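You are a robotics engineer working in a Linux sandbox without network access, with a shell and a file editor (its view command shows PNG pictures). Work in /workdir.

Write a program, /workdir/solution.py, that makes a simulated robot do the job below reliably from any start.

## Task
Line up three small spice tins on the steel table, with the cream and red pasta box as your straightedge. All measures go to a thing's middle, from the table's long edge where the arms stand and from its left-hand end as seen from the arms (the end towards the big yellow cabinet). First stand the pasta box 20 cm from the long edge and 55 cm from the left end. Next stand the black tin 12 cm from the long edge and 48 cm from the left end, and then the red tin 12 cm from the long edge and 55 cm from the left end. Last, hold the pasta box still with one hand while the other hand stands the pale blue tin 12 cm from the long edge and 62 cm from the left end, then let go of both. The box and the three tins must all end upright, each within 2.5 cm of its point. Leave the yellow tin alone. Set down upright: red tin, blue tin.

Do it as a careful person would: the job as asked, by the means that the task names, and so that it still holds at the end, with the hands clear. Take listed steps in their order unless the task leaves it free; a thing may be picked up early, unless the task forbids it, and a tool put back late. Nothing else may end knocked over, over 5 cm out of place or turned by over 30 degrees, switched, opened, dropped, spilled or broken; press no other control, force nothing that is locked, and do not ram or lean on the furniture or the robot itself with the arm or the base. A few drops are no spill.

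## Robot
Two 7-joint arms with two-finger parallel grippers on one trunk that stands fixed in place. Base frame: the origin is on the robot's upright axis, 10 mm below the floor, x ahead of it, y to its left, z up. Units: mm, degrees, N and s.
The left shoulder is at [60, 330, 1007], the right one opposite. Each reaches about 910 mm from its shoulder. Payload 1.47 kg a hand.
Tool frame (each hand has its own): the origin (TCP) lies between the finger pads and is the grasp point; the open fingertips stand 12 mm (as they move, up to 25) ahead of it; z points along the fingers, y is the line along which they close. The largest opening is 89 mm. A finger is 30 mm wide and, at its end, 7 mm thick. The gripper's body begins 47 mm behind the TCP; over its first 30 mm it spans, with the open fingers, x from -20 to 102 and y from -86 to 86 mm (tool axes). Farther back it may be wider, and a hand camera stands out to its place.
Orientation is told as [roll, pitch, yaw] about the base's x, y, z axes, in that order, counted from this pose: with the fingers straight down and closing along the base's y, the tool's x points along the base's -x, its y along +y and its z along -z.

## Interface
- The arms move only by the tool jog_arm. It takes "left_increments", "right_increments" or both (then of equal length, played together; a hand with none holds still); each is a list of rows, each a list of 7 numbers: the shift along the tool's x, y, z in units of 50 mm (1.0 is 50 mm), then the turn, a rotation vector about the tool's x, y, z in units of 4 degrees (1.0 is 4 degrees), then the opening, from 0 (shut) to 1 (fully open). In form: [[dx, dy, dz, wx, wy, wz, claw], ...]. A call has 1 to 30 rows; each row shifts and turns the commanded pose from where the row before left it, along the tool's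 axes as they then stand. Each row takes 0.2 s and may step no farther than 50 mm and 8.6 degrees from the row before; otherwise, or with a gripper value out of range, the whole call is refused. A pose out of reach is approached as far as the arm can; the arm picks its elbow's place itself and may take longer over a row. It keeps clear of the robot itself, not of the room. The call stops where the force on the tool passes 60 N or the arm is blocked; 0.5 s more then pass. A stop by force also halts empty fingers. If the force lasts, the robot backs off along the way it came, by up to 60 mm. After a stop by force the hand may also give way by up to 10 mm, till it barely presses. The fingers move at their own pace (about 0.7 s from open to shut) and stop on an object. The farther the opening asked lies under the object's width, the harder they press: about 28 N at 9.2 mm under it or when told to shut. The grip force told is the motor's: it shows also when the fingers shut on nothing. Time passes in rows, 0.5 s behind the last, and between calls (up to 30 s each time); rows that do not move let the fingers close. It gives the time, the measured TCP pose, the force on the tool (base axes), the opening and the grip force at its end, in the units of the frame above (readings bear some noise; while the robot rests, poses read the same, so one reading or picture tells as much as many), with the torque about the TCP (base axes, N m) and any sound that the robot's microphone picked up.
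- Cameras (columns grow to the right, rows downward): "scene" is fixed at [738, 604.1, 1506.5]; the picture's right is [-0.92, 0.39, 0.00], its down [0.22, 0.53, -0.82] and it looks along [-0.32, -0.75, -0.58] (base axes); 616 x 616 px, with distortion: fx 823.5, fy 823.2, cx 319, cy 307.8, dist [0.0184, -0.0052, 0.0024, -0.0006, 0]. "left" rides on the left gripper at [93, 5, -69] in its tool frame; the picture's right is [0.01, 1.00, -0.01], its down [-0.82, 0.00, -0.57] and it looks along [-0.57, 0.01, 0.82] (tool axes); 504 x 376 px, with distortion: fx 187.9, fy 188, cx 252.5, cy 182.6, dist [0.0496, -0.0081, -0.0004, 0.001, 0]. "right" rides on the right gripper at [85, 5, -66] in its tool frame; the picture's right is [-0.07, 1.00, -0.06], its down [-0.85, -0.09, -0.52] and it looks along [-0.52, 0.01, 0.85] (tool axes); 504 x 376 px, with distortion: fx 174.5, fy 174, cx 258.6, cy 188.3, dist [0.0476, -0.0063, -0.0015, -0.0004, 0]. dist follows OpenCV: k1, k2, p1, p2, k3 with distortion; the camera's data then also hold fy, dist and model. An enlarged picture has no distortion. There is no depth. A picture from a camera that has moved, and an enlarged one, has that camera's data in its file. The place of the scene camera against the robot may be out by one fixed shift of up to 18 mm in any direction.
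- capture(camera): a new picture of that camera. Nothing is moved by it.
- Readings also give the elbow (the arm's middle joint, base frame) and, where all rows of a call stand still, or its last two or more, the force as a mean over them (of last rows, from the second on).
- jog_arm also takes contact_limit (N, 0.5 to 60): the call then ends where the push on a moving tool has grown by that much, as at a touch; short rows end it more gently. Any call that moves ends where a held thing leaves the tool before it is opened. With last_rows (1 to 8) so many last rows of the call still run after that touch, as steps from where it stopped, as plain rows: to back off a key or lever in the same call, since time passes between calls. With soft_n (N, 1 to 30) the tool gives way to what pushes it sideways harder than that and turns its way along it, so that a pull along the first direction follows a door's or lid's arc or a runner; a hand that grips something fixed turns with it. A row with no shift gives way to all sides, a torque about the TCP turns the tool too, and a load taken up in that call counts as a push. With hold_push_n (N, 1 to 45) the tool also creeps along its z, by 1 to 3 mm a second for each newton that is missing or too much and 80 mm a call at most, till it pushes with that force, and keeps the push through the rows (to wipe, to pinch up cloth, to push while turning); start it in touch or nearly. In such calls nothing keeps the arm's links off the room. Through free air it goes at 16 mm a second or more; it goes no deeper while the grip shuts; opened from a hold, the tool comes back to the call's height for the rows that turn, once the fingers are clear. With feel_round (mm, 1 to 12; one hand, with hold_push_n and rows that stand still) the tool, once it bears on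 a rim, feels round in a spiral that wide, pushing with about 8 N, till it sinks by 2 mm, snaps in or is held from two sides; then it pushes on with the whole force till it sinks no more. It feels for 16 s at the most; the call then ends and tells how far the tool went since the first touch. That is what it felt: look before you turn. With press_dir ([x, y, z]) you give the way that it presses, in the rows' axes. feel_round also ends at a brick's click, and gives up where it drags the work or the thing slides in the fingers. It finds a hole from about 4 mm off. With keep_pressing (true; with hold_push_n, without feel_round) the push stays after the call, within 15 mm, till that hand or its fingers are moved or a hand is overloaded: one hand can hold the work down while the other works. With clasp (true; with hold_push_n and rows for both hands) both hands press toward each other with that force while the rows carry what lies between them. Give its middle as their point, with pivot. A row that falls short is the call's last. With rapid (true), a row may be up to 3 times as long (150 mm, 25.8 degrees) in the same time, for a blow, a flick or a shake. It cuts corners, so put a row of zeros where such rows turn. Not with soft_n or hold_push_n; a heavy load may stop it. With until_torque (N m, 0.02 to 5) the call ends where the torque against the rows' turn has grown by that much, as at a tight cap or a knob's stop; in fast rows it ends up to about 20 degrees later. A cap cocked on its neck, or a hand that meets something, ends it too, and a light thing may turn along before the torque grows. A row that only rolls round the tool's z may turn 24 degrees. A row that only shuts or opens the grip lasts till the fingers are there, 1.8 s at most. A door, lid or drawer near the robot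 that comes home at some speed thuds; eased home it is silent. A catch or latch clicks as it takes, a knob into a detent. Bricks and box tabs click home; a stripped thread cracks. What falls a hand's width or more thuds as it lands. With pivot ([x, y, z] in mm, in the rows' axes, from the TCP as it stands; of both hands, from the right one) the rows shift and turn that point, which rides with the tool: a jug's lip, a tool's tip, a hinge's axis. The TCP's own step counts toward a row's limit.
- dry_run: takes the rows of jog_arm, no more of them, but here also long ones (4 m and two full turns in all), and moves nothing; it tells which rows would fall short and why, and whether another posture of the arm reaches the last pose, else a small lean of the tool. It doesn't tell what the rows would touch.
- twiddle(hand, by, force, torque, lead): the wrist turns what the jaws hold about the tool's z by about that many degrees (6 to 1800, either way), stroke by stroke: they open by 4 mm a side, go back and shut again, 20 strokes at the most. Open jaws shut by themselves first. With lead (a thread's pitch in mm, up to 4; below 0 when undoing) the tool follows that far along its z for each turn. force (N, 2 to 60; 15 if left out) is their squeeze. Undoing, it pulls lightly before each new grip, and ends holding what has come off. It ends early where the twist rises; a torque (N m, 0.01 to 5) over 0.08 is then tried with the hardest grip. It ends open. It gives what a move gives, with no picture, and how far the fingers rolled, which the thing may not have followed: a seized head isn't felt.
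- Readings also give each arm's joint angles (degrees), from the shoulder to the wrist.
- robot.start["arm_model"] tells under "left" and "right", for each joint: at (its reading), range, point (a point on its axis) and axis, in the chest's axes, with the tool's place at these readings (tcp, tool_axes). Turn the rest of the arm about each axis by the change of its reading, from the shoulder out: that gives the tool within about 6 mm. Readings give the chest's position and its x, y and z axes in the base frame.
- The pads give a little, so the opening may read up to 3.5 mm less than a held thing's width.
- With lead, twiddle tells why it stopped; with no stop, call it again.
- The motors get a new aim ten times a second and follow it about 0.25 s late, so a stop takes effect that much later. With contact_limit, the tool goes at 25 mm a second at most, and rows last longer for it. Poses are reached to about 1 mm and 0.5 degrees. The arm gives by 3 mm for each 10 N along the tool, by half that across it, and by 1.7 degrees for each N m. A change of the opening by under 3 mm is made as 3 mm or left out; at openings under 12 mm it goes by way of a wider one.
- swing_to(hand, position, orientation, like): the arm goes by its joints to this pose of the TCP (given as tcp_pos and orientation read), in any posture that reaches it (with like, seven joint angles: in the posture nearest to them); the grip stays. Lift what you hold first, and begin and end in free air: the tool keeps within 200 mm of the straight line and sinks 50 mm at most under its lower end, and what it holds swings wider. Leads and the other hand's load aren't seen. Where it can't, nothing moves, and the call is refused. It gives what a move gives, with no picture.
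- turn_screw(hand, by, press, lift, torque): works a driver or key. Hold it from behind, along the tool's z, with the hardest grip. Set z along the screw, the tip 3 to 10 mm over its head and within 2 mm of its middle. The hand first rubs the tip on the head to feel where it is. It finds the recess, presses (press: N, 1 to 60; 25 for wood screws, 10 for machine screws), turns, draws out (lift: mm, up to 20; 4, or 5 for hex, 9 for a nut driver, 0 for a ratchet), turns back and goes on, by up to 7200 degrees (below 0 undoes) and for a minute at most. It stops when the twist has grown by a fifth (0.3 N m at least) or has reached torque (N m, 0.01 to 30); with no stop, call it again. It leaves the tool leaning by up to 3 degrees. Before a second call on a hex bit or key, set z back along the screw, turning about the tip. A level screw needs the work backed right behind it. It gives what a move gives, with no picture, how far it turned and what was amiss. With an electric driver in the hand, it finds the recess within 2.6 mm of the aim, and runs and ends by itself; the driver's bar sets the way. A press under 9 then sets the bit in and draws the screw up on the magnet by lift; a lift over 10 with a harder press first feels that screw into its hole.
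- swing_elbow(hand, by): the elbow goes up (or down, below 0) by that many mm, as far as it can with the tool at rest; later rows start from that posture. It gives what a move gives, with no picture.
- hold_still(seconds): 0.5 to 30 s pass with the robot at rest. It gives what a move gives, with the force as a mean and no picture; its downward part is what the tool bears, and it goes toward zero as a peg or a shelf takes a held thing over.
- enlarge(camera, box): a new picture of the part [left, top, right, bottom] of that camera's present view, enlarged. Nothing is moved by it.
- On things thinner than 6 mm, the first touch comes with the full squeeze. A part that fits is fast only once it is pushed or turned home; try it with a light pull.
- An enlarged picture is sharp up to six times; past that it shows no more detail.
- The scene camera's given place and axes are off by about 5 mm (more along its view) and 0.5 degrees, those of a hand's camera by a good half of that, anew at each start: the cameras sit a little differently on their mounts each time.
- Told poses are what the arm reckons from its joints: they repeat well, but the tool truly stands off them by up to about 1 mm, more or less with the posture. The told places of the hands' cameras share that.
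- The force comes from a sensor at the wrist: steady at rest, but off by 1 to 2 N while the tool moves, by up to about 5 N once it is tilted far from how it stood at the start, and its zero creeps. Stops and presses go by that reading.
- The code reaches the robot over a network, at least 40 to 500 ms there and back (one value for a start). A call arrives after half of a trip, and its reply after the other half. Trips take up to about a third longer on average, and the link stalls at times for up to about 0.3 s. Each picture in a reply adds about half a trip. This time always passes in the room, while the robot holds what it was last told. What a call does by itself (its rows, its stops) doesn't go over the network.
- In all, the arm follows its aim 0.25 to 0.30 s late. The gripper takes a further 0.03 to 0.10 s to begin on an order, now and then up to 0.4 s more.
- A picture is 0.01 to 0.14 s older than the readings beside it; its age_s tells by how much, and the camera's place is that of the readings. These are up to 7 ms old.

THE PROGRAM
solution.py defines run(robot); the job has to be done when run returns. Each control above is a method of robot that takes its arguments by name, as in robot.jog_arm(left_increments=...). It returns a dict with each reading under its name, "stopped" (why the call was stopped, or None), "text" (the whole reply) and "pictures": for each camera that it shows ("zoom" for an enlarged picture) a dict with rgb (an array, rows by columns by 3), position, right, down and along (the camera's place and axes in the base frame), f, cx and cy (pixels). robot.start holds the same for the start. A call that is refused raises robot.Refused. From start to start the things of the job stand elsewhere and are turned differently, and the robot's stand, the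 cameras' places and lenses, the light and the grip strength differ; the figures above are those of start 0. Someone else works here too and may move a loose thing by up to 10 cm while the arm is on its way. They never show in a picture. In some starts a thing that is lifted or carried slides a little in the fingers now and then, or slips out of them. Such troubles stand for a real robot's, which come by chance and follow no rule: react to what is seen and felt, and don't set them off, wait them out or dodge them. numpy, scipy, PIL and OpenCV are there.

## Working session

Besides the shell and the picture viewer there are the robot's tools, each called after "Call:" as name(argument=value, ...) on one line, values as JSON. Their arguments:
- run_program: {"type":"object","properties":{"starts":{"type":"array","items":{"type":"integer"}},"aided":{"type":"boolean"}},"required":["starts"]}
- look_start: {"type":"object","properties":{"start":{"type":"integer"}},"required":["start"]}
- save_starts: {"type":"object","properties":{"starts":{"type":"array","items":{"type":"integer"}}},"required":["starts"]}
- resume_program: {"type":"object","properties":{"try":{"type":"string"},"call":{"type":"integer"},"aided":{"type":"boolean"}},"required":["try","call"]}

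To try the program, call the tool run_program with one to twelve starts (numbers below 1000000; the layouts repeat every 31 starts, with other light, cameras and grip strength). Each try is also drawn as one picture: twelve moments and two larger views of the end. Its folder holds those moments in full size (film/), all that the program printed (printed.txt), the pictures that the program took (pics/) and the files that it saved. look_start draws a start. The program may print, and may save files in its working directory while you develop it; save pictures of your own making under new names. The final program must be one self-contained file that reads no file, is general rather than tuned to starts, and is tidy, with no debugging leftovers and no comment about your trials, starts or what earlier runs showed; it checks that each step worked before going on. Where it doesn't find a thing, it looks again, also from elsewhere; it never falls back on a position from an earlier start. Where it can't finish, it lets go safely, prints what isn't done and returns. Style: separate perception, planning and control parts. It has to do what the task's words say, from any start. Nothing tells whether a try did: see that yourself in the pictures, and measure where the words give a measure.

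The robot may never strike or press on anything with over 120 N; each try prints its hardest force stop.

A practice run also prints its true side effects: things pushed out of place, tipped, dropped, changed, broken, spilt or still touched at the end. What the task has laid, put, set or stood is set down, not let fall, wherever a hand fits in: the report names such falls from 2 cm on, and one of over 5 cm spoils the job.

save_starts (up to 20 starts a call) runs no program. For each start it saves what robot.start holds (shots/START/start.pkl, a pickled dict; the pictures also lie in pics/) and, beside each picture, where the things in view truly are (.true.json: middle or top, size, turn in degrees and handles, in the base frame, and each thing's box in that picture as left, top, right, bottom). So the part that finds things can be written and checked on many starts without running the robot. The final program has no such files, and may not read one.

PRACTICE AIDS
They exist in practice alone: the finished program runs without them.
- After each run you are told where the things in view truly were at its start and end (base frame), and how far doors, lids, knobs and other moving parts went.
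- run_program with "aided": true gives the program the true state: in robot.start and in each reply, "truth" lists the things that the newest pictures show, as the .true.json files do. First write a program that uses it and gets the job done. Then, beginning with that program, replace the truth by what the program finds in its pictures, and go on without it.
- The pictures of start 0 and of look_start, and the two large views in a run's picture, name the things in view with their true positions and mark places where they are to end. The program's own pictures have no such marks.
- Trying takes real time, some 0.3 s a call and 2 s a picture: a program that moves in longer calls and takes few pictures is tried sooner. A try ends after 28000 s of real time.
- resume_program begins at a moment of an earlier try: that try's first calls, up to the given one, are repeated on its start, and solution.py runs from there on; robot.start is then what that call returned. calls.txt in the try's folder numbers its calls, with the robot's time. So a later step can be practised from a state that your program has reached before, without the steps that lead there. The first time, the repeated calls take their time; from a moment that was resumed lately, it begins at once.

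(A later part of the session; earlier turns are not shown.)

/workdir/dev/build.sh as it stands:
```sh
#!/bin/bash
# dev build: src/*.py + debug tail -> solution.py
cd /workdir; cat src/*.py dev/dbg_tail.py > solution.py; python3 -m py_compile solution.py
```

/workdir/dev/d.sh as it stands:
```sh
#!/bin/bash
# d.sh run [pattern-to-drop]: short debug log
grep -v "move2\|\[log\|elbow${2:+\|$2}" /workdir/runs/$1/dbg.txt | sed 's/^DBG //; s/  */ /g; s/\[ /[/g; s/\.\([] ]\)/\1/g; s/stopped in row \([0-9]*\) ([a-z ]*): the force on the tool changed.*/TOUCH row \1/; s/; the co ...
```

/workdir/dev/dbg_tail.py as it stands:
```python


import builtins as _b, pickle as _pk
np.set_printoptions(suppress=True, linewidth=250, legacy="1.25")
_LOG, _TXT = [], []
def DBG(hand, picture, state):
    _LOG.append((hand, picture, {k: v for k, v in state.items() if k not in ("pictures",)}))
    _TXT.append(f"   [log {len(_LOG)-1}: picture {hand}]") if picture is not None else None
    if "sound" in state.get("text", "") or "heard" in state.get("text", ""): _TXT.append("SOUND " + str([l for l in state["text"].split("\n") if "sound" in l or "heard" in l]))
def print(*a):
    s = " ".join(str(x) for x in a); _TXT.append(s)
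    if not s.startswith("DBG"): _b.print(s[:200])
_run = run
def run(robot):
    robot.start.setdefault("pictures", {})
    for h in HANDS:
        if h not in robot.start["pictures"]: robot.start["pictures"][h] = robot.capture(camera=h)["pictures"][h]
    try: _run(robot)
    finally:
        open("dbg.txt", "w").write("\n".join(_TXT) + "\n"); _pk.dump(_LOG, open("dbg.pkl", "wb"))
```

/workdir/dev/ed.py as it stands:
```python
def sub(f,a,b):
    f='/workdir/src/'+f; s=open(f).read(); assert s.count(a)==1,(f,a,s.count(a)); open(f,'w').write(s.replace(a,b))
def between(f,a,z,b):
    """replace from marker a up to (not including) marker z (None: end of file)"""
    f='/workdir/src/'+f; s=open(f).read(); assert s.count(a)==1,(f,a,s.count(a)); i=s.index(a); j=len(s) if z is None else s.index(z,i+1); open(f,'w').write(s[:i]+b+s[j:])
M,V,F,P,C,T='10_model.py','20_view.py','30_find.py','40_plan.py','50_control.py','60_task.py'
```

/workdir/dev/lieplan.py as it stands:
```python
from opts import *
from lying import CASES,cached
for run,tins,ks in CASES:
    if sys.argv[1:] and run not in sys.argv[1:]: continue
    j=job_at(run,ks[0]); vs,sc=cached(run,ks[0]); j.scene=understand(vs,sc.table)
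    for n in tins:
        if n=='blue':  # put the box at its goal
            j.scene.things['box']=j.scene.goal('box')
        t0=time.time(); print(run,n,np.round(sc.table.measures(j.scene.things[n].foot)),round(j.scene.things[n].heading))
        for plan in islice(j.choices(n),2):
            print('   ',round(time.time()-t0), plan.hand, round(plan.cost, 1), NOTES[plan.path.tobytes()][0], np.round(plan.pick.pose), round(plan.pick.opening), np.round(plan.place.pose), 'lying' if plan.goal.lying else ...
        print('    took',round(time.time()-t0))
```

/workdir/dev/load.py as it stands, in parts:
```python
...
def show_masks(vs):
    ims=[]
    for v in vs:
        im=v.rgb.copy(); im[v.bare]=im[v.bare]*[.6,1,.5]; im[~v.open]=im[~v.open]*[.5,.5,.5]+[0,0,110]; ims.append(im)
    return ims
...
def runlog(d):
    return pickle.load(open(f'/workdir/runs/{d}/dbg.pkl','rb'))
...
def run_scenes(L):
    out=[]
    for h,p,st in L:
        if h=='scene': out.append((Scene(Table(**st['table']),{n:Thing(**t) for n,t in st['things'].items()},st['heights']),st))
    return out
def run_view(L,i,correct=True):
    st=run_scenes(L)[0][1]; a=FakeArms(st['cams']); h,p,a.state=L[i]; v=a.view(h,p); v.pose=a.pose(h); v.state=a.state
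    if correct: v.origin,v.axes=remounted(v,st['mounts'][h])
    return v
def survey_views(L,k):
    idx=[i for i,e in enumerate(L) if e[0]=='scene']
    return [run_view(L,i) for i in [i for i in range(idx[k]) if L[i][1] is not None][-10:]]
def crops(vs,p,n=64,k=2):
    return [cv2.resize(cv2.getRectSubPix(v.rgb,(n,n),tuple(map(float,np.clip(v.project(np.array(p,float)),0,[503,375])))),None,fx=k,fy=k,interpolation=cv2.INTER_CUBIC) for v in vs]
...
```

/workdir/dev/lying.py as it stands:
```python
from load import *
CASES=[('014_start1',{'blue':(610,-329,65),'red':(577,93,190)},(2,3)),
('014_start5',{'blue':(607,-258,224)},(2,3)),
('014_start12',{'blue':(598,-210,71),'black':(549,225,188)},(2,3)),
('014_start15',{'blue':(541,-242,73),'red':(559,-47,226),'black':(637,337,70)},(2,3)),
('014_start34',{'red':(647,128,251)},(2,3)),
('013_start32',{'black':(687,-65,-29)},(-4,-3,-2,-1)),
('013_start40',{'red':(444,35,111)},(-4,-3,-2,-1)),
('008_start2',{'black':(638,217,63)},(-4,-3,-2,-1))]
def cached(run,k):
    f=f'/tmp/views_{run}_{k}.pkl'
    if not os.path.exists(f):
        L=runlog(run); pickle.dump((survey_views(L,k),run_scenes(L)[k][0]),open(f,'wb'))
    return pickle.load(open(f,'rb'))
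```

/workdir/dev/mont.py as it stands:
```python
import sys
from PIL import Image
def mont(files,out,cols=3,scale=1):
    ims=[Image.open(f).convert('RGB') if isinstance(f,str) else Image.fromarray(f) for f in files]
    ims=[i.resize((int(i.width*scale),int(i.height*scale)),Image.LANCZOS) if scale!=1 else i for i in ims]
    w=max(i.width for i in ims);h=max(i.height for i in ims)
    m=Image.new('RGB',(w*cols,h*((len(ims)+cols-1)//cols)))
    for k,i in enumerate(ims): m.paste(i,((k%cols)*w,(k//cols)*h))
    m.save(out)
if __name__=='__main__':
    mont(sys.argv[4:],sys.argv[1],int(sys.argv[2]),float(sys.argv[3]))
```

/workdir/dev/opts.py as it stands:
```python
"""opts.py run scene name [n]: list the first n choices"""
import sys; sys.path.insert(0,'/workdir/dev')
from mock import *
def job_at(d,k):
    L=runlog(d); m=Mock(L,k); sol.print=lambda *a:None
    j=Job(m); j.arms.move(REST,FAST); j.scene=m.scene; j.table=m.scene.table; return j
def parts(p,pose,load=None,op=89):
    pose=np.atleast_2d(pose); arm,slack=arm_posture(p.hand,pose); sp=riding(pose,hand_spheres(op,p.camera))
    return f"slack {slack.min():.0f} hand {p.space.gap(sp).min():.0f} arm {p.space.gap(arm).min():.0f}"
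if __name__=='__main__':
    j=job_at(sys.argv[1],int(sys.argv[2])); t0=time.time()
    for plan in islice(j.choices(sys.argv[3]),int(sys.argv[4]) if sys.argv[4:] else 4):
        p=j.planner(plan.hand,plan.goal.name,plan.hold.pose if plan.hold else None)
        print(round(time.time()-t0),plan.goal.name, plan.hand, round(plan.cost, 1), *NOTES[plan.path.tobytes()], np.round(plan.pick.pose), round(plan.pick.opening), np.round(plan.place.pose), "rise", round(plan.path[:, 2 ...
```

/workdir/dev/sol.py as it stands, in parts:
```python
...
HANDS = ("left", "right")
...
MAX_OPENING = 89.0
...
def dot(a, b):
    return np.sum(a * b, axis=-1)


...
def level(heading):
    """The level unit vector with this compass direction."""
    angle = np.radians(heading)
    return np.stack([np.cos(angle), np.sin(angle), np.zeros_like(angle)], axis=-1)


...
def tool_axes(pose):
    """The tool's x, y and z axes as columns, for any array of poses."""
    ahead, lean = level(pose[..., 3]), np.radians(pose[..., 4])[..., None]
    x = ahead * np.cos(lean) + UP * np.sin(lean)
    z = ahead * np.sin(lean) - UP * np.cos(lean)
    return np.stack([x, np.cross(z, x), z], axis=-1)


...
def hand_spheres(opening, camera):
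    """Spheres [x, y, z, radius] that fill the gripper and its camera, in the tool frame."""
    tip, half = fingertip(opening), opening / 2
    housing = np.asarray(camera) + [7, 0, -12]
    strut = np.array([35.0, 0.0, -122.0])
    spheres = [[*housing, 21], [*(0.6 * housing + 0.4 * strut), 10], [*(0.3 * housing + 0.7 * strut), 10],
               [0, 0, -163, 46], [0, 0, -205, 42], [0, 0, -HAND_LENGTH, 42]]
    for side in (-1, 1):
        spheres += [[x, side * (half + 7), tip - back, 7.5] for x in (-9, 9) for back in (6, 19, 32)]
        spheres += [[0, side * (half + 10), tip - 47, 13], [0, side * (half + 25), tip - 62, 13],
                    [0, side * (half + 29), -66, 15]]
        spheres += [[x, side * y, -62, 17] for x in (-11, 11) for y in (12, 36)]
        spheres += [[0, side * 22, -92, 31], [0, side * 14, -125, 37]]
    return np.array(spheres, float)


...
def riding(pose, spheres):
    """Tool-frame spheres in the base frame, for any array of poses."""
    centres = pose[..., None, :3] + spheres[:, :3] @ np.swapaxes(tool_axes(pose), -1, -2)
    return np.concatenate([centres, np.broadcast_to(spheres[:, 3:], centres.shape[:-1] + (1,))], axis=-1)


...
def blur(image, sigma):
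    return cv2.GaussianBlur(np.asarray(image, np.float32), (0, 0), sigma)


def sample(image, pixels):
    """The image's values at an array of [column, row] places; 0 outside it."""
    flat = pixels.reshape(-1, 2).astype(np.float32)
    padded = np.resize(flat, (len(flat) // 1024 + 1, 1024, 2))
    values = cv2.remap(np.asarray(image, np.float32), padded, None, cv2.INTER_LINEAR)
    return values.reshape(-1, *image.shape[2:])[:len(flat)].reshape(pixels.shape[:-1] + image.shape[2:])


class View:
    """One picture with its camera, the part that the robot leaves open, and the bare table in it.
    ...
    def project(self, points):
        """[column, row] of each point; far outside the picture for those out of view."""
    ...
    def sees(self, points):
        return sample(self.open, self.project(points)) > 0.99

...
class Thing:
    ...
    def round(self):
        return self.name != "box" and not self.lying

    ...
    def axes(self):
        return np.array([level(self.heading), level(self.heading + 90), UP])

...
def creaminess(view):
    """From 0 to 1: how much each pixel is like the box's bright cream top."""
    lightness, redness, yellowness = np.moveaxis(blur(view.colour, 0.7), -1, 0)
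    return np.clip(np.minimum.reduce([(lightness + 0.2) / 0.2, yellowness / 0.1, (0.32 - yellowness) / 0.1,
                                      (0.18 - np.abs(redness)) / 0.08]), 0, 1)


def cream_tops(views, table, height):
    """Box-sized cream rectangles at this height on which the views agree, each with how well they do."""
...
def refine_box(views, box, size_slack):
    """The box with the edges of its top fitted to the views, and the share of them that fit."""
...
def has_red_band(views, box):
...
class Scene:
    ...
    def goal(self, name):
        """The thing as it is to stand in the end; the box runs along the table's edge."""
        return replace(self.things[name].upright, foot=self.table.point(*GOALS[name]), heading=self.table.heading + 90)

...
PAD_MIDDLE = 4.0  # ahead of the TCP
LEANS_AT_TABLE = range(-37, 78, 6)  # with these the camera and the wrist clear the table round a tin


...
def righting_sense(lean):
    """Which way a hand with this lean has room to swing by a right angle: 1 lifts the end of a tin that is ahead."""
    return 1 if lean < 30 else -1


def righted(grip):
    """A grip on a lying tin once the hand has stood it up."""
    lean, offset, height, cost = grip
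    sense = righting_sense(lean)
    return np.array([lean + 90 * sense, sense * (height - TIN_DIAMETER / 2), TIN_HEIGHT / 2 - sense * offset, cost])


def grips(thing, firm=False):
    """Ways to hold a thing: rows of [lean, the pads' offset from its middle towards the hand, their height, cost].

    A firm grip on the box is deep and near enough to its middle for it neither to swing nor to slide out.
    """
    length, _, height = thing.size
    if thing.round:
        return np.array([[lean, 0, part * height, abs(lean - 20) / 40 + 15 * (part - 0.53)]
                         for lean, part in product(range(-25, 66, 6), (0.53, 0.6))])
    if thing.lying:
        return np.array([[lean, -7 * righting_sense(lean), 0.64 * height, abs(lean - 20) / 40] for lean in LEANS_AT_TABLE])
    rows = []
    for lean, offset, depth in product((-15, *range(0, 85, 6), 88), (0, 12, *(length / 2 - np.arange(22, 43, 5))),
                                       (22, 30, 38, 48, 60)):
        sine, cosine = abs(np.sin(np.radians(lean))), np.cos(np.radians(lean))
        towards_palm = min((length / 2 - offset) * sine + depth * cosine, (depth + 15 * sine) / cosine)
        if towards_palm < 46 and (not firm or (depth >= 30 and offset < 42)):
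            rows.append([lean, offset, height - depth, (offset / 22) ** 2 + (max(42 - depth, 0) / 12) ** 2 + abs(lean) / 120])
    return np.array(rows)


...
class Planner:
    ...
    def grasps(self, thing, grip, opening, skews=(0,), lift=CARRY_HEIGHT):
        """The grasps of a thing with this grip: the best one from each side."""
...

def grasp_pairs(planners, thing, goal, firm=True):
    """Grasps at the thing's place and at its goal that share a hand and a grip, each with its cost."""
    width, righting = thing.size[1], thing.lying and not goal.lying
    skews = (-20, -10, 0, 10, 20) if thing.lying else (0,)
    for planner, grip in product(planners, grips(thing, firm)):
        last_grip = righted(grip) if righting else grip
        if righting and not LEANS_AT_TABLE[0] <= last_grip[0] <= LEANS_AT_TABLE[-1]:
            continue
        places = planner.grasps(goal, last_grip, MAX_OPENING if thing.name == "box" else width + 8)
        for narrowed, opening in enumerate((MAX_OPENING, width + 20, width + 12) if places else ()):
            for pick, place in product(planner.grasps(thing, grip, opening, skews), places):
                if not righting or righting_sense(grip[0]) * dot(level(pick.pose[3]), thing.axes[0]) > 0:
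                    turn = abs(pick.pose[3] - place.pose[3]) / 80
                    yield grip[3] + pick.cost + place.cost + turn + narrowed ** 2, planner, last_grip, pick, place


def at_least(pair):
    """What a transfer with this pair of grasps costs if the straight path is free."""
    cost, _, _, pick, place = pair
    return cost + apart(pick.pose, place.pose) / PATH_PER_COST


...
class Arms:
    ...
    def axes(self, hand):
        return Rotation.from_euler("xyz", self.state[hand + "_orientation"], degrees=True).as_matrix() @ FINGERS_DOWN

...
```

View /workdir/dev/m0.png

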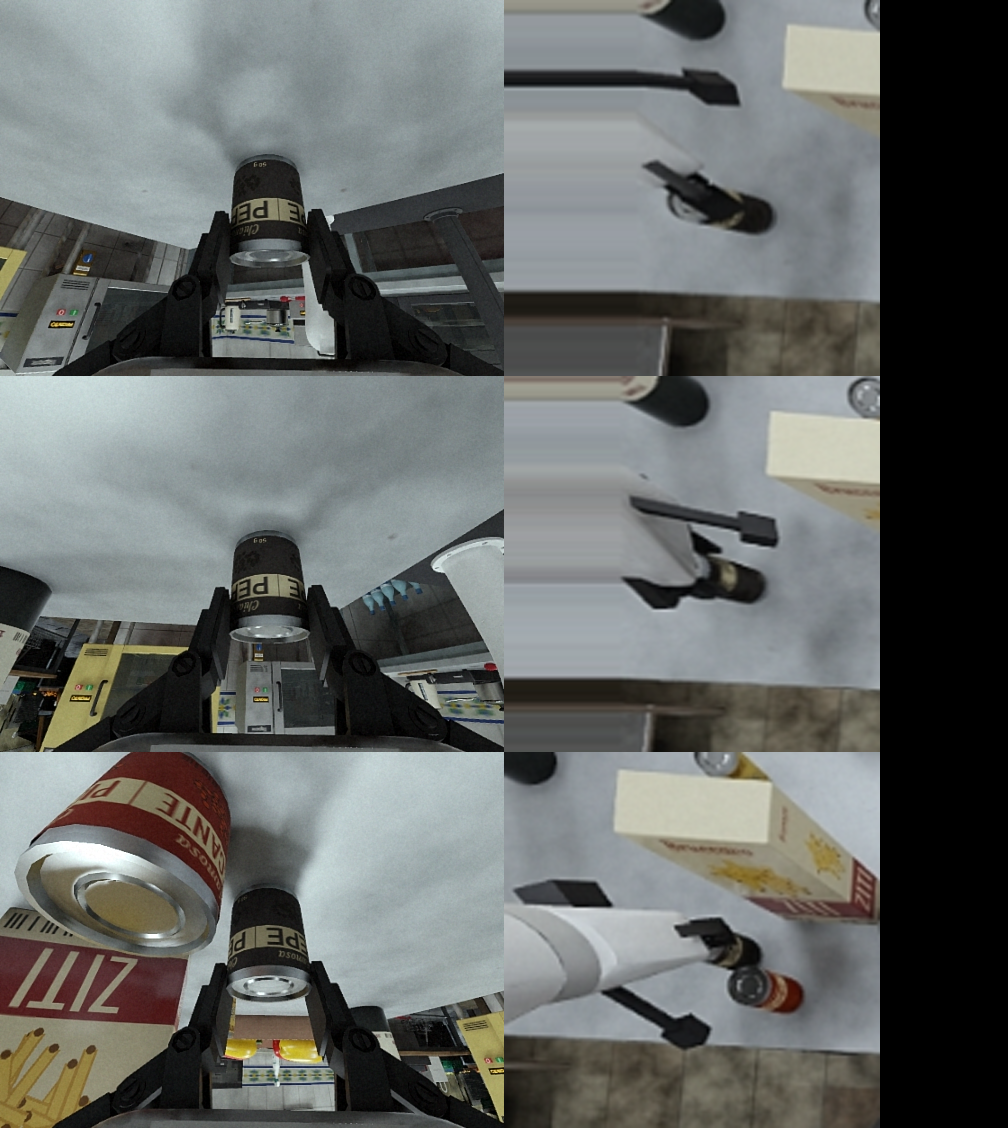

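```bash
cd /workdir/dev && python3 - <<'E'
from load import *
ims=[]
for s in (0,3):
    d=pickle.load(open(f'/workdir/shots/{s}/start.pkl','rb')); p=d['pictures']['scene']; v=View('left',p,np.zeros((0,4)))
    for h in HANDS:
        pose=np.array([*d[h+'_tcp_pos'],180,0.]); cam=(d['pictures'][h]['position']-pose[:3])@tool_axes(pose)
        im=cv2.resize(v.rgb,None,fx=2,fy=2,interpolation=cv2.INTER_CUBIC)
        for *c,r in riding(pose,np.array([[-54.5,0,-78.6,2],[-20,0,-47,2],[-46,0,-163,2],[0,54.5,-78.6,1],[0,-54.5,-78.6,1],[54.5,0,-78.6,1]])):
            cv2.circle(im,tuple(int(a) for a in 2*v.project(np.array(c))),4,(255,0,0) if r==2 else (0,255,0),-1)
        ims.append(cv2.getRectSubPix(im,(520,520),tuple(map(float,2*v.project(pose[:3]+[0,0,90])))))
mont(ims,'/workdir/dev/m0.png',4,0.8)
E
```

```text
(no output)
```

View /workdir/dev/m0.png

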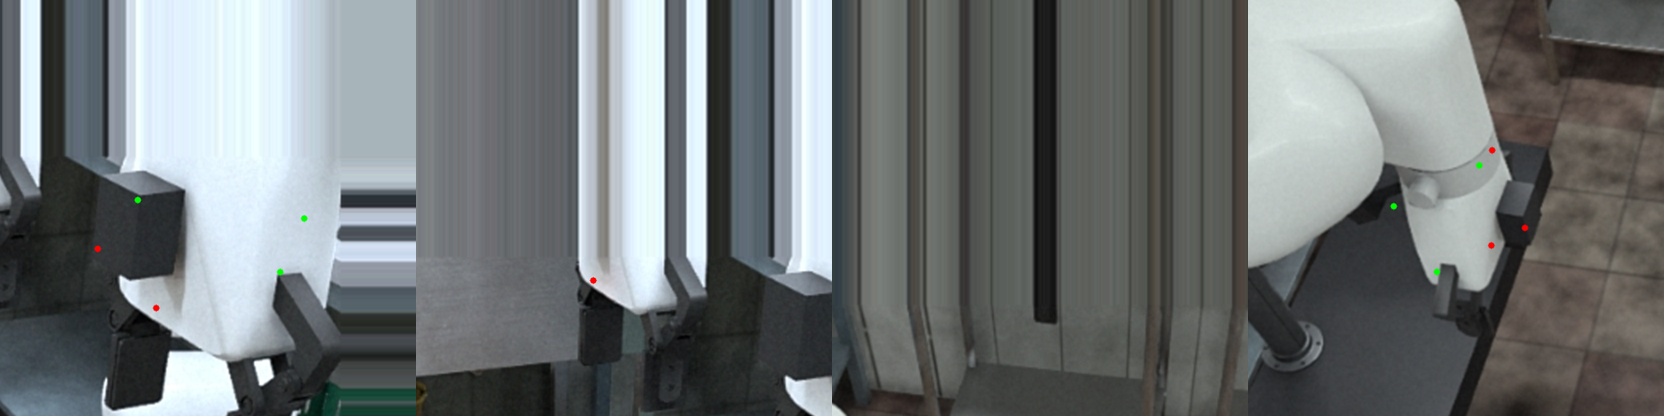

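```bash
cd /workdir/dev && python3 - <<'E'
from ed import *
sub(M,'''        spheres += [[0, side * 22, -92, 31], [0, side * 14, -125, 37]]
''','''        spheres += [[0, side * 22, -92, 31], [0, side * 14, -125, 37], [-41, side * 9, -91, 16], [-41, side * 9, -109, 16]]
''')
sub(P,'''        if righting and not LEANS_AT_TABLE[0] <= last_grip[0] <= LEANS_AT_TABLE[-1]:
            continue
''','')
sub(P,'for lean in LEANS_AT_TABLE])','for lean in range(-37, 72, 6)])')
sub(P,'''LEANS_AT_TABLE = range(-37, 78, 6)  # with these the camera and the wrist clear the table round a tin
''','')
between(P,'def grasp_pairs(','def at_least','''def lid_ahead(tin, grasp):
    return dot(level(grasp.pose[3]), tin.axes[0]) > 0


def grasp_pairs(planners, thing, goal, firm=True):
    """Grasps at the thing's place and at its goal that share a hand and a grip, each with its cost."""
    width, righting = thing.size[1], thing.lying and not goal.lying
    skews = (-20, -10, 0, 10, 20) if thing.lying else (0,)
    for planner, grip in product(planners, grips(thing, firm)):
        last_grip = righted(grip) if righting else grip
        places = planner.grasps(goal, last_grip, MAX_OPENING if thing.name == "box" else width + 8)
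        for narrowed, opening in enumerate((MAX_OPENING, width + 20, width + 12) if places else ()):
            for pick, place in product(planner.grasps(thing, grip, opening, skews), places):
                if thing.lying and lid_ahead(thing, pick) != (righting_sense(grip[0]) > 0 if righting else lid_ahead(goal, place)):
                    continue
                turn = abs(pick.pose[3] - place.pose[3]) / 80
                yield grip[3] + pick.cost + place.cost + turn + narrowed ** 2, planner, last_grip, pick, place


''')
E
sed -i "s/if n=='blue':  # put/if run[:3]=='014':  # put/" lieplan.py; timeout 560 python3 lieplan.py
```

```text
014_start1 blue [166. 691.] 66
    54 right 15.7 [4.3 0.6 2.8 0.4] [ 604. -340.  932. -114.   -7.] 89 [ 571. -426.  932.  -96.   -7.] lying [140. 780.] rise 30 
    54 right 16.4 [4.4 0.6 2.9 0.4] [ 604. -340.  932. -114.   -7.] 89 [ 631. -433.  932.  -96.   -7.] lying [200. 780.] rise 30 
    took 54
014_start1 red [ 89. 273.] 189
    9 right 8.6 [5.2 1.1 1.3 3.4] [564.  89. 930.   9.  65.] 89 [ 570. -183.  939.  142.  -25.] up [120. 550.] rise 39 
    9 right 8.6 [5.8 1.9 1.4 2.9] [565.  89. 931.  -1.  47.] 89 [ 569. -182.  938.  142.  -43.] up [120. 550.] rise 37 
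    took 9
014_start5 blue [163. 666.] 225
    5 right 6.5 [4.  0.9 0.6 2.5] [ 597. -271.  927. -135.  -19.] 89 [ 553. -213.  932.  -23.   71.] up [120. 620.] rise 35 hold
    6 right 6.9 [4.4 0.9 1.2 2.5] [ 597. -271.  927. -135.  -19.] 89 [ 555. -211.  932.  -37.   71.] up [120. 620.] rise 35 hold
    took 6
014_start12 blue [154. 667.] 69
    54 right 20.6 [5.  0.9 3.  0.4] [ 593. -222.  927. -111.  -13.] 89 [ 584. -267.  927.  -87.  -13.] lying [140. 710.] rise 30 
    54 right 20.9 [6.8 0.9 4.1 1.2] [ 593. -222.  927. -111.  -13.] 89 [ 591. -262.  927.  -27.  -13.] lying [140. 710.] rise 30 
    took 54
014_start12 black [132. 227.] 189
    4 left 12.4 [8.  1.7 2.8 4.4] [541. 222. 925.   9.  71.] 89 [ 545.  -32.  935. -165.  -19.] up [120. 480.] rise 40 
    5 right 12.9 [8.6 1.5 3.6 4.3] [541. 222. 925.   9.  71.] 89 [544. -31. 935. 188. -19.] up [120. 480.] rise 40 
    took 5
014_start15 blue [ 88. 682.] 71
    5 right 6.0 [4.6 2.1 1.2 1.4] [ 542. -237.  921.   71.  -19.] 89 [ 565. -191.  926.   45.   71.] up [120. 620.] rise 35 hold
    6 right 6.6 [5.3 2.1 2.  1.3] [ 542. -237.  921.   71.  -19.] 89 [ 567. -192.  926.   60.   71.] up [120. 620.] rise 35 hold
    took 6
014_start15 red [104. 487.] 227
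    7 right 7.6 [5.4 2.3 0.6 2.3] [ 552.  -56.  921. -133.  -19.] 89 [ 563. -111.  926.  -15.   71.] up [120. 550.] rise 35 
    9 right 8.5 [6.  2.2 1.1 2.4] [550. -58. 919.  47.  71.] 89 [ 565. -111.  928.  165.  -19.] up [120. 550.] rise 40 
    took 9
014_start15 black [179.  96.] 73
    took 21
014_start34 red [156. 335.] 251
    9 right 7.2 [5.1 2.  1.5 2.1] [641. 117. 934.  71.  47.] 89 [608. -84. 942. 142. -43.] up [120. 550.] rise 37 
    10 right 7.4 [5.1 1.8 1.1 2.3] [641. 116. 933.  71.  65.] 89 [608. -87. 942. 157. -25.] up [120. 550.] rise 39 
    took 10
013_start32 black [218. 420.] 332
    34 left 21.7 [9.2 5.4 3.1 1. ] [693. -70. 933. -48.  23.] 89 [631. 134. 933. -96.  23.] lying [140. 220.] rise 30 
    34 left 22.3 [9.2 5.4 3.1 0.8] [693. -70. 933. -48.  23.] 89 [623.  64. 933. -96.  23.] lying [140. 290.] rise 30 
    took 34
013_start40 red [ 39. 364.] 111
    6 right 7.6 [4.1 0.5 1.9 3.4] [440.  43. 933. 111. -19.] 89 [ 518. -159.  938.   53.   71.] up [120. 550.] rise 35 
    7 right 8.1 [4.7 0.4 2.9 3.4] [440.  44. 932. -69.  47.] 89 [ 520. -159.  939. -120.  -43.] up [120. 550.] rise 37 
    took 7
008_start2 black [185. 241.] 64
    3 left 6.1 [4.2 2.1 0.4 1.9] [639. 220. 933.  64. -19.] 89 [551. -25. 938.   7.  71.] up [120. 480.] rise 35 
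    4 left 6.1 [4.2 2.1 0.7 1.9] [639. 220. 933.  64. -19.] 89 [553. -29. 938.  30.  71.] up [120. 480.] rise 35 
    took 4
```

```bash
cd /workdir && dev/build.sh
```

```text
(no output)
```

Call:
resume_program(try="014_start15", call=175)

```text
start 15: the program ran to its end; ended at 904 s after 307 calls; force stops 0; side effects: none; picture: runs/018_start15/film.png
truly, at the start (base frame, mm): pasta box middle [622.0, 183.0, 985.0], turned 89.0 degrees; sorting table edge top [581.0, -262.0, 890.0], turned 89.0 degrees; pepper tin middle [529.0, 233.0, 921.0], turned -49.0 degrees; chilli powder tin middle [497.0, 42.0, 921.0], turned -9.0 degrees; aniseed tin middle [534.0, -319.0, 921.0], turned -65.0 degrees
truly, at the end (base frame, mm): pasta box middle [655.0, -113.0, 985.0], turned 89.0 degrees; sorting table edge top [581.0, -262.0, 890.0], turned 89.0 degrees; pepper tin middle [577.0, -46.0, 921.0], turned -98.0 degrees; chilli powder tin middle [576.0, -115.0, 921.0], turned 121.0 degrees; aniseed tin middle [574.0, -184.0, 921.0], turned -45.0 degrees
```

Call:
run_program(starts=[32,40,62,63,64,65,67,68,69,70,71,72])

```text
start 32: the program ran to its end; ended at 460 s after 269 calls; force stops 0; side effects: none; picture: runs/019_start32/film.png
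truly, at the start (base frame, mm): pasta box middle [679.0, 36.0, 992.0], turned 84.0 degrees; sorting table edge top [572.0, -336.0, 899.0], turned 84.0 degrees; pepper tin middle [654.0, 176.0, 930.0], turned 157.0 degrees; chilli powder tin middle [515.0, 22.0, 930.0], turned -28.0 degrees; aniseed tin middle [576.0, -332.0, 930.0], turned -44.0 degrees
truly, at the end (base frame, mm): pasta box middle [657.0, -197.0, 992.0], turned 84.0 degrees; sorting table edge top [572.0, -336.0, 899.0], turned 84.0 degrees; pepper tin middle [585.0, -117.0, 930.0], turned 131.0 degrees; chilli powder tin middle [576.0, -185.0, 930.0], turned -15.0 degrees; aniseed tin middle [571.0, -255.0, 930.0], turned -43.0 degrees
Looking again: the black tin was held up on its way and set down

start 40: the program ran to its end; ended at 529 s after 341 calls; force stops 0; side effects: none; picture: runs/019_start40/film.png
truly, at the start (base frame, mm): pasta box middle [685.0, 147.0, 988.0], turned 90.0 degrees; sorting table edge top [533.0, -298.0, 900.0], turned 90.0 degrees; pepper tin middle [528.0, 166.0, 931.0], turned -83.0 degrees; chilli powder tin middle [468.0, 55.0, 931.0], turned -43.0 degrees; aniseed tin middle [600.0, -350.0, 931.0], turned 70.0 degrees; pine nut tin middle [712.0, -68.0, 931.0], turned 90.0 degrees
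truly, at the end (base frame, mm): pasta box middle [606.0, -151.0, 988.0], turned 89.0 degrees; sorting table edge top [533.0, -298.0, 900.0], turned 90.0 degrees; pepper tin middle [525.0, -81.0, 931.0], turned -75.0 degrees; chilli powder tin middle [524.0, -150.0, 931.0], turned -36.0 degrees; aniseed tin middle [526.0, -220.0, 931.0], turned 71.0 degrees
Looking again: the pasta box was held up on its way and set down
Looking again: the black tin was held up on its way and set down

start 62: the program ran to its end; ended at 444 s after 230 calls; force stops 0; side effects: none; picture: runs/019_start62/film.png
truly, at the start (base frame, mm): pasta box middle [617.0, 168.0, 1008.0], turned 87.0 degrees; sorting table edge top [563.0, -302.0, 910.0], turned 87.0 degrees; pepper tin middle [545.0, 215.0, 941.0], turned 106.0 degrees; chilli powder tin middle [505.0, 84.0, 941.0], turned 77.0 degrees; aniseed tin middle [513.0, -307.0, 941.0], turned -78.0 degrees; passata bottle middle [502.0, -458.0, 1020.0], turned -123.0 degrees
truly, at the end (base frame, mm): pasta box middle [642.0, -156.0, 1008.0], turned 87.0 degrees; sorting table edge top [563.0, -302.0, 910.0], turned 87.0 degrees; pepper tin middle [567.0, -83.0, 941.0], turned 98.0 degrees; chilli powder tin middle [563.0, -152.0, 941.0], turned 40.0 degrees; aniseed tin middle [557.0, -220.0, 941.0], turned -79.0 degrees; passata bottle middle [502.0, -458.0, 1020.0], turned -123.0 degrees

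start 63: the program ran to its end; ended at 613 s after 315 calls; force stops 0; side effects: none; picture: runs/019_start63/film.png
truly, at the start (base frame, mm): pasta box middle [679.0, 36.0, 992.0], turned 84.0 degrees; sorting table edge top [572.0, -336.0, 899.0], turned 84.0 degrees; pepper tin middle [654.0, 176.0, 930.0], turned 157.0 degrees; chilli powder tin middle [515.0, 22.0, 930.0], turned -28.0 degrees; aniseed tin middle [576.0, -332.0, 930.0], turned -44.0 degrees
truly, at the end (base frame, mm): pasta box middle [653.0, -202.0, 992.0], turned 84.0 degrees; sorting table edge top [572.0, -336.0, 899.0], turned 84.0 degrees; pepper tin middle [584.0, -118.0, 930.0], turned 124.0 degrees; chilli powder tin middle [578.0, -187.0, 930.0], turned -61.0 degrees; aniseed tin middle [571.0, -256.0, 930.0], turned -60.0 degrees
Looking again: the black tin was held up on its way and set down

start 64: the program ran to its end; ended at 414 s after 234 calls; force stops 0; side effects: none; picture: runs/019_start64/film.png
truly, at the start (base frame, mm): pasta box middle [619.0, 158.0, 990.0], turned 88.0 degrees; sorting table edge top [563.0, -242.0, 900.0], turned 88.0 degrees; pepper tin middle [513.0, 203.0, 931.0], turned 35.0 degrees; chilli powder tin middle [485.0, 118.0, 931.0], turned -79.0 degrees; aniseed tin middle [501.0, -313.0, 931.0], turned -74.0 degrees; passata bottle middle [542.0, 399.0, 1010.0], turned 160.0 degrees; vinegar bottle middle [606.0, -437.0, 1020.0], turned 38.0 degrees
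truly, at the end (base frame, mm): pasta box middle [639.0, -97.0, 990.0], turned 88.0 degrees; sorting table edge top [563.0, -242.0, 900.0], turned 88.0 degrees; pepper tin middle [561.0, -24.0, 931.0], turned 13.0 degrees; chilli powder tin middle [559.0, -93.0, 931.0], turned -79.0 degrees; aniseed tin middle [557.0, -162.0, 931.0], turned -74.0 degrees; passata bottle middle [542.0, 399.0, 1010.0], turned 160.0 degrees; vinegar bottle middle [606.0, -437.0, 1020.0], turned 38.0 degrees; plum tomato middle [536.0, -596.0, 935.0], turned 130.0 degrees

start 65: the program ran to its end; ended at 528 s after 311 calls; force stops 0; side effects: none; picture: runs/019_start65/film.png
truly, at the start (base frame, mm): pasta box middle [736.0, 279.0, 990.0], turned 92.0 degrees; sorting table edge top [632.0, -239.0, 899.0], turned 92.0 degrees; pepper tin middle [606.0, 325.0, 930.0], turned -19.0 degrees; chilli powder tin middle [531.0, 173.0, 930.0], turned 158.0 degrees; aniseed tin middle [658.0, -232.0, 930.0], turned -76.0 degrees; passata bottle middle [634.0, -401.0, 1009.0], turned -51.0 degrees
truly, at the end (base frame, mm): pasta box middle [698.0, -87.0, 990.0], turned 92.0 degrees; sorting table edge top [632.0, -239.0, 899.0], turned 92.0 degrees; pepper tin middle [614.0, -21.0, 930.0], turned -22.0 degrees; chilli powder tin middle [618.0, -89.0, 930.0], turned 105.0 degrees; aniseed tin middle [620.0, -160.0, 930.0], turned -54.0 degrees; passata bottle middle [634.0, -401.0, 1009.0], turned -51.0 degrees
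Looking again: the pasta box was held up on its way and set down
Looking again: the black tin was held up on its way and set down

start 67: the program ran to its end; ended at 435 s after 234 calls; force stops 0; side effects: none; picture: runs/019_start67/film.png
truly, at the start (base frame, mm): pasta box middle [674.0, 187.0, 980.0], turned 87.0 degrees; sorting table edge top [570.0, -296.0, 892.0], turned 87.0 degrees; pepper tin middle [564.0, 243.0, 923.0], turned -173.0 degrees; chilli powder tin middle [536.0, 159.0, 923.0], turned 166.0 degrees; aniseed tin middle [532.0, -295.0, 923.0], turned -146.0 degrees
truly, at the end (base frame, mm): pasta box middle [650.0, -152.0, 980.0], turned 86.0 degrees; sorting table edge top [570.0, -296.0, 892.0], turned 87.0 degrees; pepper tin middle [575.0, -76.0, 923.0], turned -173.0 degrees; chilli powder tin middle [570.0, -147.0, 923.0], turned 136.0 degrees; aniseed tin middle [564.0, -212.0, 923.0], turned -146.0 degrees

start 68: the program ran to its end; ended at 602 s after 297 calls; force stops 0; side effects: none; picture: runs/019_start68/film.png
truly, at the start (base frame, mm): pasta box middle [778.0, 190.0, 1003.0], turned 87.0 degrees; sorting table edge top [612.0, -257.0, 903.0], turned 87.0 degrees; pepper tin middle [617.0, 124.0, 934.0], turned -48.0 degrees; chilli powder tin middle [527.0, 75.0, 934.0], turned -9.0 degrees; aniseed tin middle [668.0, -243.0, 934.0], turned 109.0 degrees; passata bottle middle [581.0, 339.0, 1013.0], turned -68.0 degrees; vinegar bottle middle [528.0, -425.0, 1023.0], turned 78.0 degrees
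truly, at the end (base frame, mm): pasta box middle [688.0, -112.0, 1003.0], turned 87.0 degrees; sorting table edge top [612.0, -257.0, 903.0], turned 87.0 degrees; pepper tin middle [615.0, -37.0, 934.0], turned -56.0 degrees; chilli powder tin middle [611.0, -108.0, 934.0], turned -39.0 degrees; aniseed tin middle [608.0, -175.0, 934.0], turned 117.0 degrees; vinegar bottle middle [528.0, -425.0, 1023.0], turned 78.0 degrees; passata bottle middle [581.0, 339.0, 1013.0], turned -68.0 degrees
Looking again: the red tin is not where it was

start 69: the program ran to its end; ended at 583 s after 302 calls; force stops 0; side effects: none; picture: runs/019_start69/film.png
truly, at the start (base frame, mm): pasta box middle [765.0, 109.0, 992.0], turned 84.0 degrees; sorting table edge top [593.0, -271.0, 896.0], turned 84.0 degrees; pepper tin middle [669.0, 131.0, 927.0], turned 59.0 degrees; chilli powder tin middle [521.0, 55.0, 927.0], turned 31.0 degrees; aniseed tin middle [615.0, -389.0, 927.0], turned -143.0 degrees
truly, at the end (base frame, mm): pasta box middle [682.0, -130.0, 992.0], turned 85.0 degrees; sorting table edge top [593.0, -271.0, 896.0], turned 84.0 degrees; pepper tin middle [605.0, -55.0, 927.0], turned 59.0 degrees; chilli powder tin middle [599.0, -123.0, 927.0], turned 17.0 degrees; aniseed tin middle [594.0, -192.0, 927.0], turned -98.0 degrees
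Looking again: the pasta box was held up on its way and set down
Looking again: the red tin is not where it was

start 70: the program ran to its end; ended at 416 s after 220 calls; force stops 0; side effects: none; picture: runs/019_start70/film.png
truly, at the start (base frame, mm): pasta box middle [723.0, 141.0, 994.0], turned 91.0 degrees; sorting table edge top [615.0, -198.0, 900.0], turned 91.0 degrees; pepper tin middle [621.0, 162.0, 931.0], turned 44.0 degrees; chilli powder tin middle [527.0, 108.0, 931.0], turned 178.0 degrees; aniseed tin middle [647.0, -304.0, 931.0], turned -135.0 degrees
truly, at the end (base frame, mm): pasta box middle [683.0, -47.0, 994.0], turned 91.0 degrees; sorting table edge top [615.0, -198.0, 900.0], turned 91.0 degrees; pepper tin middle [602.0, 20.0, 931.0], turned 29.0 degrees; chilli powder tin middle [603.0, -50.0, 931.0], turned -160.0 degrees; aniseed tin middle [604.0, -119.0, 931.0], turned -105.0 degrees

start 71: the program ran to its end; ended at 462 s after 270 calls; force stops 0; side effects: none; picture: runs/019_start71/film.png
truly, at the start (base frame, mm): pasta box middle [685.0, 147.0, 988.0], turned 90.0 degrees; sorting table edge top [533.0, -298.0, 900.0], turned 90.0 degrees; pepper tin middle [528.0, 166.0, 931.0], turned -83.0 degrees; chilli powder tin middle [468.0, 55.0, 931.0], turned -43.0 degrees; aniseed tin middle [600.0, -350.0, 931.0], turned 70.0 degrees; passata bottle middle [606.0, 335.0, 1010.0], turned -99.0 degrees
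truly, at the end (base frame, mm): pasta box middle [603.0, -145.0, 988.0], turned 90.0 degrees; sorting table edge top [533.0, -298.0, 900.0], turned 90.0 degrees; pepper tin middle [523.0, -78.0, 931.0], turned -127.0 degrees; chilli powder tin middle [523.0, -149.0, 931.0], turned -36.0 degrees; aniseed tin middle [524.0, -217.0, 931.0], turned 100.0 degrees; passata bottle middle [606.0, 335.0, 1010.0], turned -99.0 degrees
Looking again: the black tin is not where it was

start 72: the program ran to its end; ended at 117 s after 69 calls; force stops 0; side effects: none; picture: runs/019_start72/film.png
truly, at the start (base frame, mm): pasta box middle [752.0, 64.0, 990.0], turned 86.0 degrees; sorting table edge top [587.0, -269.0, 892.0], turned 86.0 degrees; pepper tin middle [705.0, 212.0, 922.0], turned 151.0 degrees; chilli powder tin middle [563.0, 61.0, 922.0], turned -97.0 degrees; aniseed tin middle [657.0, -310.0, 922.0], turned 33.0 degrees
truly, at the end (base frame, mm): pasta box middle [752.0, 64.0, 990.0], turned 86.0 degrees; sorting table edge top [587.0, -269.0, 892.0], turned 86.0 degrees; pepper tin middle [705.0, 212.0, 922.0], turned 151.0 degrees; chilli powder tin middle [563.0, 61.0, 922.0], turned -97.0 degrees; aniseed tin middle [657.0, -310.0, 922.0], turned 33.0 degrees
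Looking again: the pasta box was not found
Looking again: the pasta box was not found
Looking again: the pasta box was not found
Looking again: the pasta box was not found
Not done: the pasta box was not seen standing at its place.
Not done: the black tin was not seen standing at its place.
Not done: the red tin was not seen standing at its place.
Not done: the pale blue tin was not seen standing at its place.
```

```bash
cd /workdir/dev && python3 - <<'E'
from load import *
L=runlog('019_start72'); vs=survey_views(L,0); sc=run_scenes(L)[0][0]
print(sc.table, list(sc.things))
np.set_printoptions(precision=2)
tops=[top for height in range(160,225,8) for top in cream_tops(vs,sc.table,height)]
for s,b in sorted(tops,key=lambda t:-t[0]):
    r,share=refine_box(vs,b,10); print(round(s),b.foot,b.size,round(b.heading),'->',r.foot,r.size,round(share,2),has_red_band(vs,r))
p=np.array([752,64,1088.])
for v in vs: print(v.hand,v.sees(p[None]),sample(blur(v.colour,1.5),v.project(p[None])))
ims=crops(vs,p,130,1)
for v in vs: v.rgb=np.dstack([(creaminess(v)*255).astype('u1')]*3)
mont(ims+crops(vs,p,130,1),'/workdir/dev/m0.png',10,1.3)
E
cd ..; for s in 32 40 63 65 69; do echo == $s; W=150 dev/d.sh 019_start$s 'confirm' | grep "plan\|strain\|TOUCH\|Look" | grep -B5 "held up" | grep -v "^--"; done
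```

```text
Table(corner=array([503.1, 437.5, 892.3]), heading=np.float64(-3.710591822813277)) ['yellow', 'blue', 'black', 'red']
left [ True] [[0.02 0.02 0.01]]
right [ True] [[0.2  0.04 0.12]]
left [ True] [[-0.  0.  0.]]
right [False] [[0. 0. 0.]]
left [ True] [[0. 0. 0.]]
right [ True] [[0.12 0.05 0.13]]
left [ True] [[0.04 0.03 0.02]]
right [ True] [[0.07 0.01 0.11]]
left [ True] [[0.08 0.02 0.01]]
right [ True] [[0.13 0.05 0.12]]
== 32
strain 8 35 [-0.1 0.1 0.2]
strain 16 35 [-0.2 0.1 1.1]
move 147.2 right [657 -39 962 -39 53] [5.1 28.9 0.8 -0.7 0.1] [0.5, -0.5, 2.8] 46.4 24.2 [46 38 -5 78 -55 68 106] TOUCH row 12
strain 21 35 [0.3 -0.1 3.9]
move 150.2 right [663 -1 924 -39 53] [-0.1 -0.5 38.9 0.3 0.1] [0.2, -0.4, 0.8] 46.4 24.1 [47 39 -5 77 -55 68 105] TOUCH row 4
Looking again: the black tin was held up on its way and set down
== 40
plan box right 5.1 [3.9 0.8 0.7 1.2] offset 28 depth 48 [686 114 1027 90 78] 89 [605 -182 1027 90 78] rise 30
move 63.1 right [656 42 1057 93 78] [2.5 4.7 1.2 0.2 0.4] [0.4, -0.2, 0.1] 48.9 28.0 [28 38 -21 78 94 84 -113] TOUCH row 17
strain 7 32 [-0.3 -0.3 3 ]
move 66.5 right [663 60 1019 92 78] [-0.1 0.1 39.1 -0.2 0.3] [0.7, 0.6, 2.2] 48.9 28.3 [29 39 -20 77 95 81 -112] TOUCH row 6
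Looking again: the pasta box was held up on its way and set down
move 220.3 right [554 2 964 -33 47] [17.5 56.8 0.6 -2 -0.1] [-0.1, 0.3, 2.6] 45.9 26.8 [37 33 20 84 -60 76 111] TOUCH row 6
strain 13 28 [-0.4 -0.2 1.7]
move 221.8 right [547 -16 964 -32 47] [25.6 70.8 0.8 -3 0 ] [0.3, -0.2, 3.1] 45.9 26.8 [37 32 20 85 -60 76 111] TOUCH row 3
strain 13 28 [0.2 -0.4 2.2]
move 224.5 right [572 66 926 -34 47] [-0.2 -0.7 38.9 -0.2 0 ] [0.3, 0.2, 1.4] 45.9 26.5 [38 34 20 82 -60 77 111] TOUCH row 3
Looking again: the black tin was held up on its way and set down
== 63
strain 24 24 [-0.1 0.1 -0.1]
move 87.5 left [660 -164 1039 -96 88] [-0.5 -1 8.2 -0.4 0.1] [0.4, 0.1, -1.7] 52.7 23.7 [12 53 23 62 79 64 -113] TOUCH row 26
plan black right 3.6 [1.9 0.3 0.5 1.7] offset 0 depth 29 [649 176 936 -8 53] 89 [581 -116 936 -30 53] rise 30
strain 8 35 [-0.5 -0.3 2.7]
move 168.0 right [658 111 928 -17 53] [0.3 0.7 38.9 -0.1 0.2] [0.3, -0.1, 1.0] 46.2 24.2 [43 42 7 72 -65 58 98] TOUCH row 5
Looking again: the black tin was held up on its way and set down
== 65
strain 16 38 [-0.1 0.1 0 ]
strain 24 38 [-0.3 0.2 -0.1]
move 71.6 left [700 -1 1049 -85 88] [0.5 10.8 2.6 0.7 0.7] [-0.1, -0.9, 1.2] 52.8 0.3 [-12 42 30 82 80 64 -121] TOUCH row 15
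strain 31 38 [0.3 0.9 7.3]
move 76.6 left [701 19 1011 -84 88] [-0.5 -4.3 40.4 -0.4 0.3] [-0.5, -0.4, 2.2] 51.5 27.5 [-6 40 21 82 85 69 -121] TOUCH row 9
Looking again: the pasta box was held up on its way and set down
move 149.4 left [696 -54 1024 -88 78] [0.6 -0.3 8.7 0.3 0.3] [-0.7, 0.1, -1.7] 51.5 28.0 [6 43 15 74 78 64 -113] TOUCH row 27
plan black left 3.4 [1.9 0.5 1.1 1.5] offset 0 depth 29 [605 323 935 52 23] 89 [613 -22 935 30 23] rise 30
strain 8 36 [0.2 0.5 0.1]
strain 16 36 [0.6 0.4 2.8]
move 219.6 left [626 176 927 52 23] [0 0 38.3 -0.1 0 ] [0.6, -0.5, 0.7] 46.5 26.4 [-4 21 32 97 -37 65 94] TOUCH row 4
Looking again: the black tin was held up on its way and set down
== 69
move 71.9 right [727 6 1082 74 88] [23 39.1 2.6 4.3 0.5] [0.3, -0.1, -2.6] 54.4 27.6 [19 45 -8 67 103 69 -113] TOUCH row 8
strain 3 28 [-0.2 0.4 1.6]
move 73.8 right [710 -18 1082 73 88] [35 56.3 2.6 4.6 0.5] [0.2, -0.6, -0.1] 54.4 27.6 [19 43 -8 71 104 68 -115] TOUCH row 4
strain 4 28 [-0.7 0.4 4.1]
move 78.0 right [750 47 1044 80 88] [0.3 -0.2 40.8 -0.5 0 ] [0.6, -0.3, 0.3] 54.4 27.0 [19 46 -8 66 102 68 -112] TOUCH row 7
Looking again: the pasta box was held up on its way and set down
```

View /workdir/dev/m0.png

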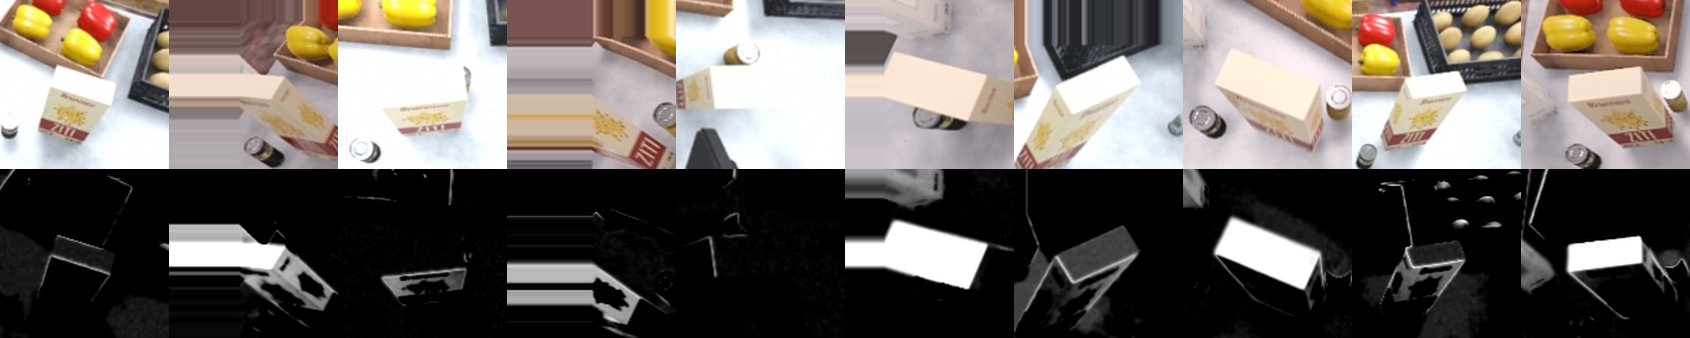

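```bash
cd /workdir/dev && python3 - <<'E'
from load import *
seen={}
for d in sorted(glob.glob('/workdir/runs/0*/dbg.pkl'))[::-1]:
    run=d.split('/')[-2]; s=int(run.split('start')[1])
    if s in seen: continue
    try:
        L=runlog(run); idx=[i for i,e in enumerate(L) if e[1] is not None][2:12]
        vs=[run_view(L,i) for i in (idx[0],idx[4],idx[5],idx[9])]
    except Exception as e: continue
    seen[s]=[int(np.median(v.rgb[v.bare].mean(-1))) for v in vs]
print(' | '.join(f'{s}: {v[0]} {v[1]}/{v[2]} {v[3]}' for s,v in sorted(seen.items())))
a=np.array(list(seen.values())); print(np.corrcoef(a[:,0],a[:,3])[0,1], a.mean(), a.std())
L=runlog('019_start72'); vs=survey_views(L,0)
mont([vs[0].rgb,vs[2].rgb,vs[8].rgb]+show_masks([vs[0],vs[2],vs[8]]),'/workdir/dev/m0.png',3)
E
```

```text
0: 161 145/160 167 | 1: 206 207/199 204 | 2: 186 171/164 199 | 3: 229 220/198 230 | 4: 167 159/173 175 | 5: 197 179/178 181 | 6: 203 205/190 197 | 7: 181 174/170 176 | 8: 208 201/164 175 | 9: 167 171/185 201 | 10: 173 184/187 159 | 11: 182 153/168 195 | 12: 184 173/151 172 | 13: 206 196/206 216 | 14: 171 190/187 179 | 15: 156 164/171 193 | 16: 190 171/189 205 | 17: 211 203/201 208 | 18: 189 190/215 215 | 19: 182 195/225 219 | 31: 202 191/184 174 | 32: 184 187/177 183 | 33: 200 190/167 173 | 34: 211 216/183 195 | 35: 174 183/179 175 | 36: 212 208/178 181 | 37: 177 181/189 187 | 38: 235 205/204 213 | 39: 178 181/197 190 | 40: 186 165/181 172 | 41: 179 168/157 171 | 44: 217 184/187 200 | 45: 205 187/198 194 | 47: 179 185/166 168 | 48: 171 166/183 182 | 62: 160 147/133 127 | 63: 173 149/182 181 | 64: 187 191/149 166 | 65: 237 200/207 223 | 66: 185 187/201 189 | 67: 201 196/211 230 | 68: 179 167/179 178 | 69: 182 178/163 169 | 70: 199 202/199 199 | 71: 176 205/186 186 | 72: 248 254/201 199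 | 78: 185 173/177 179
0.5646773478933328 186.79255319148936 20.00889557151647
```

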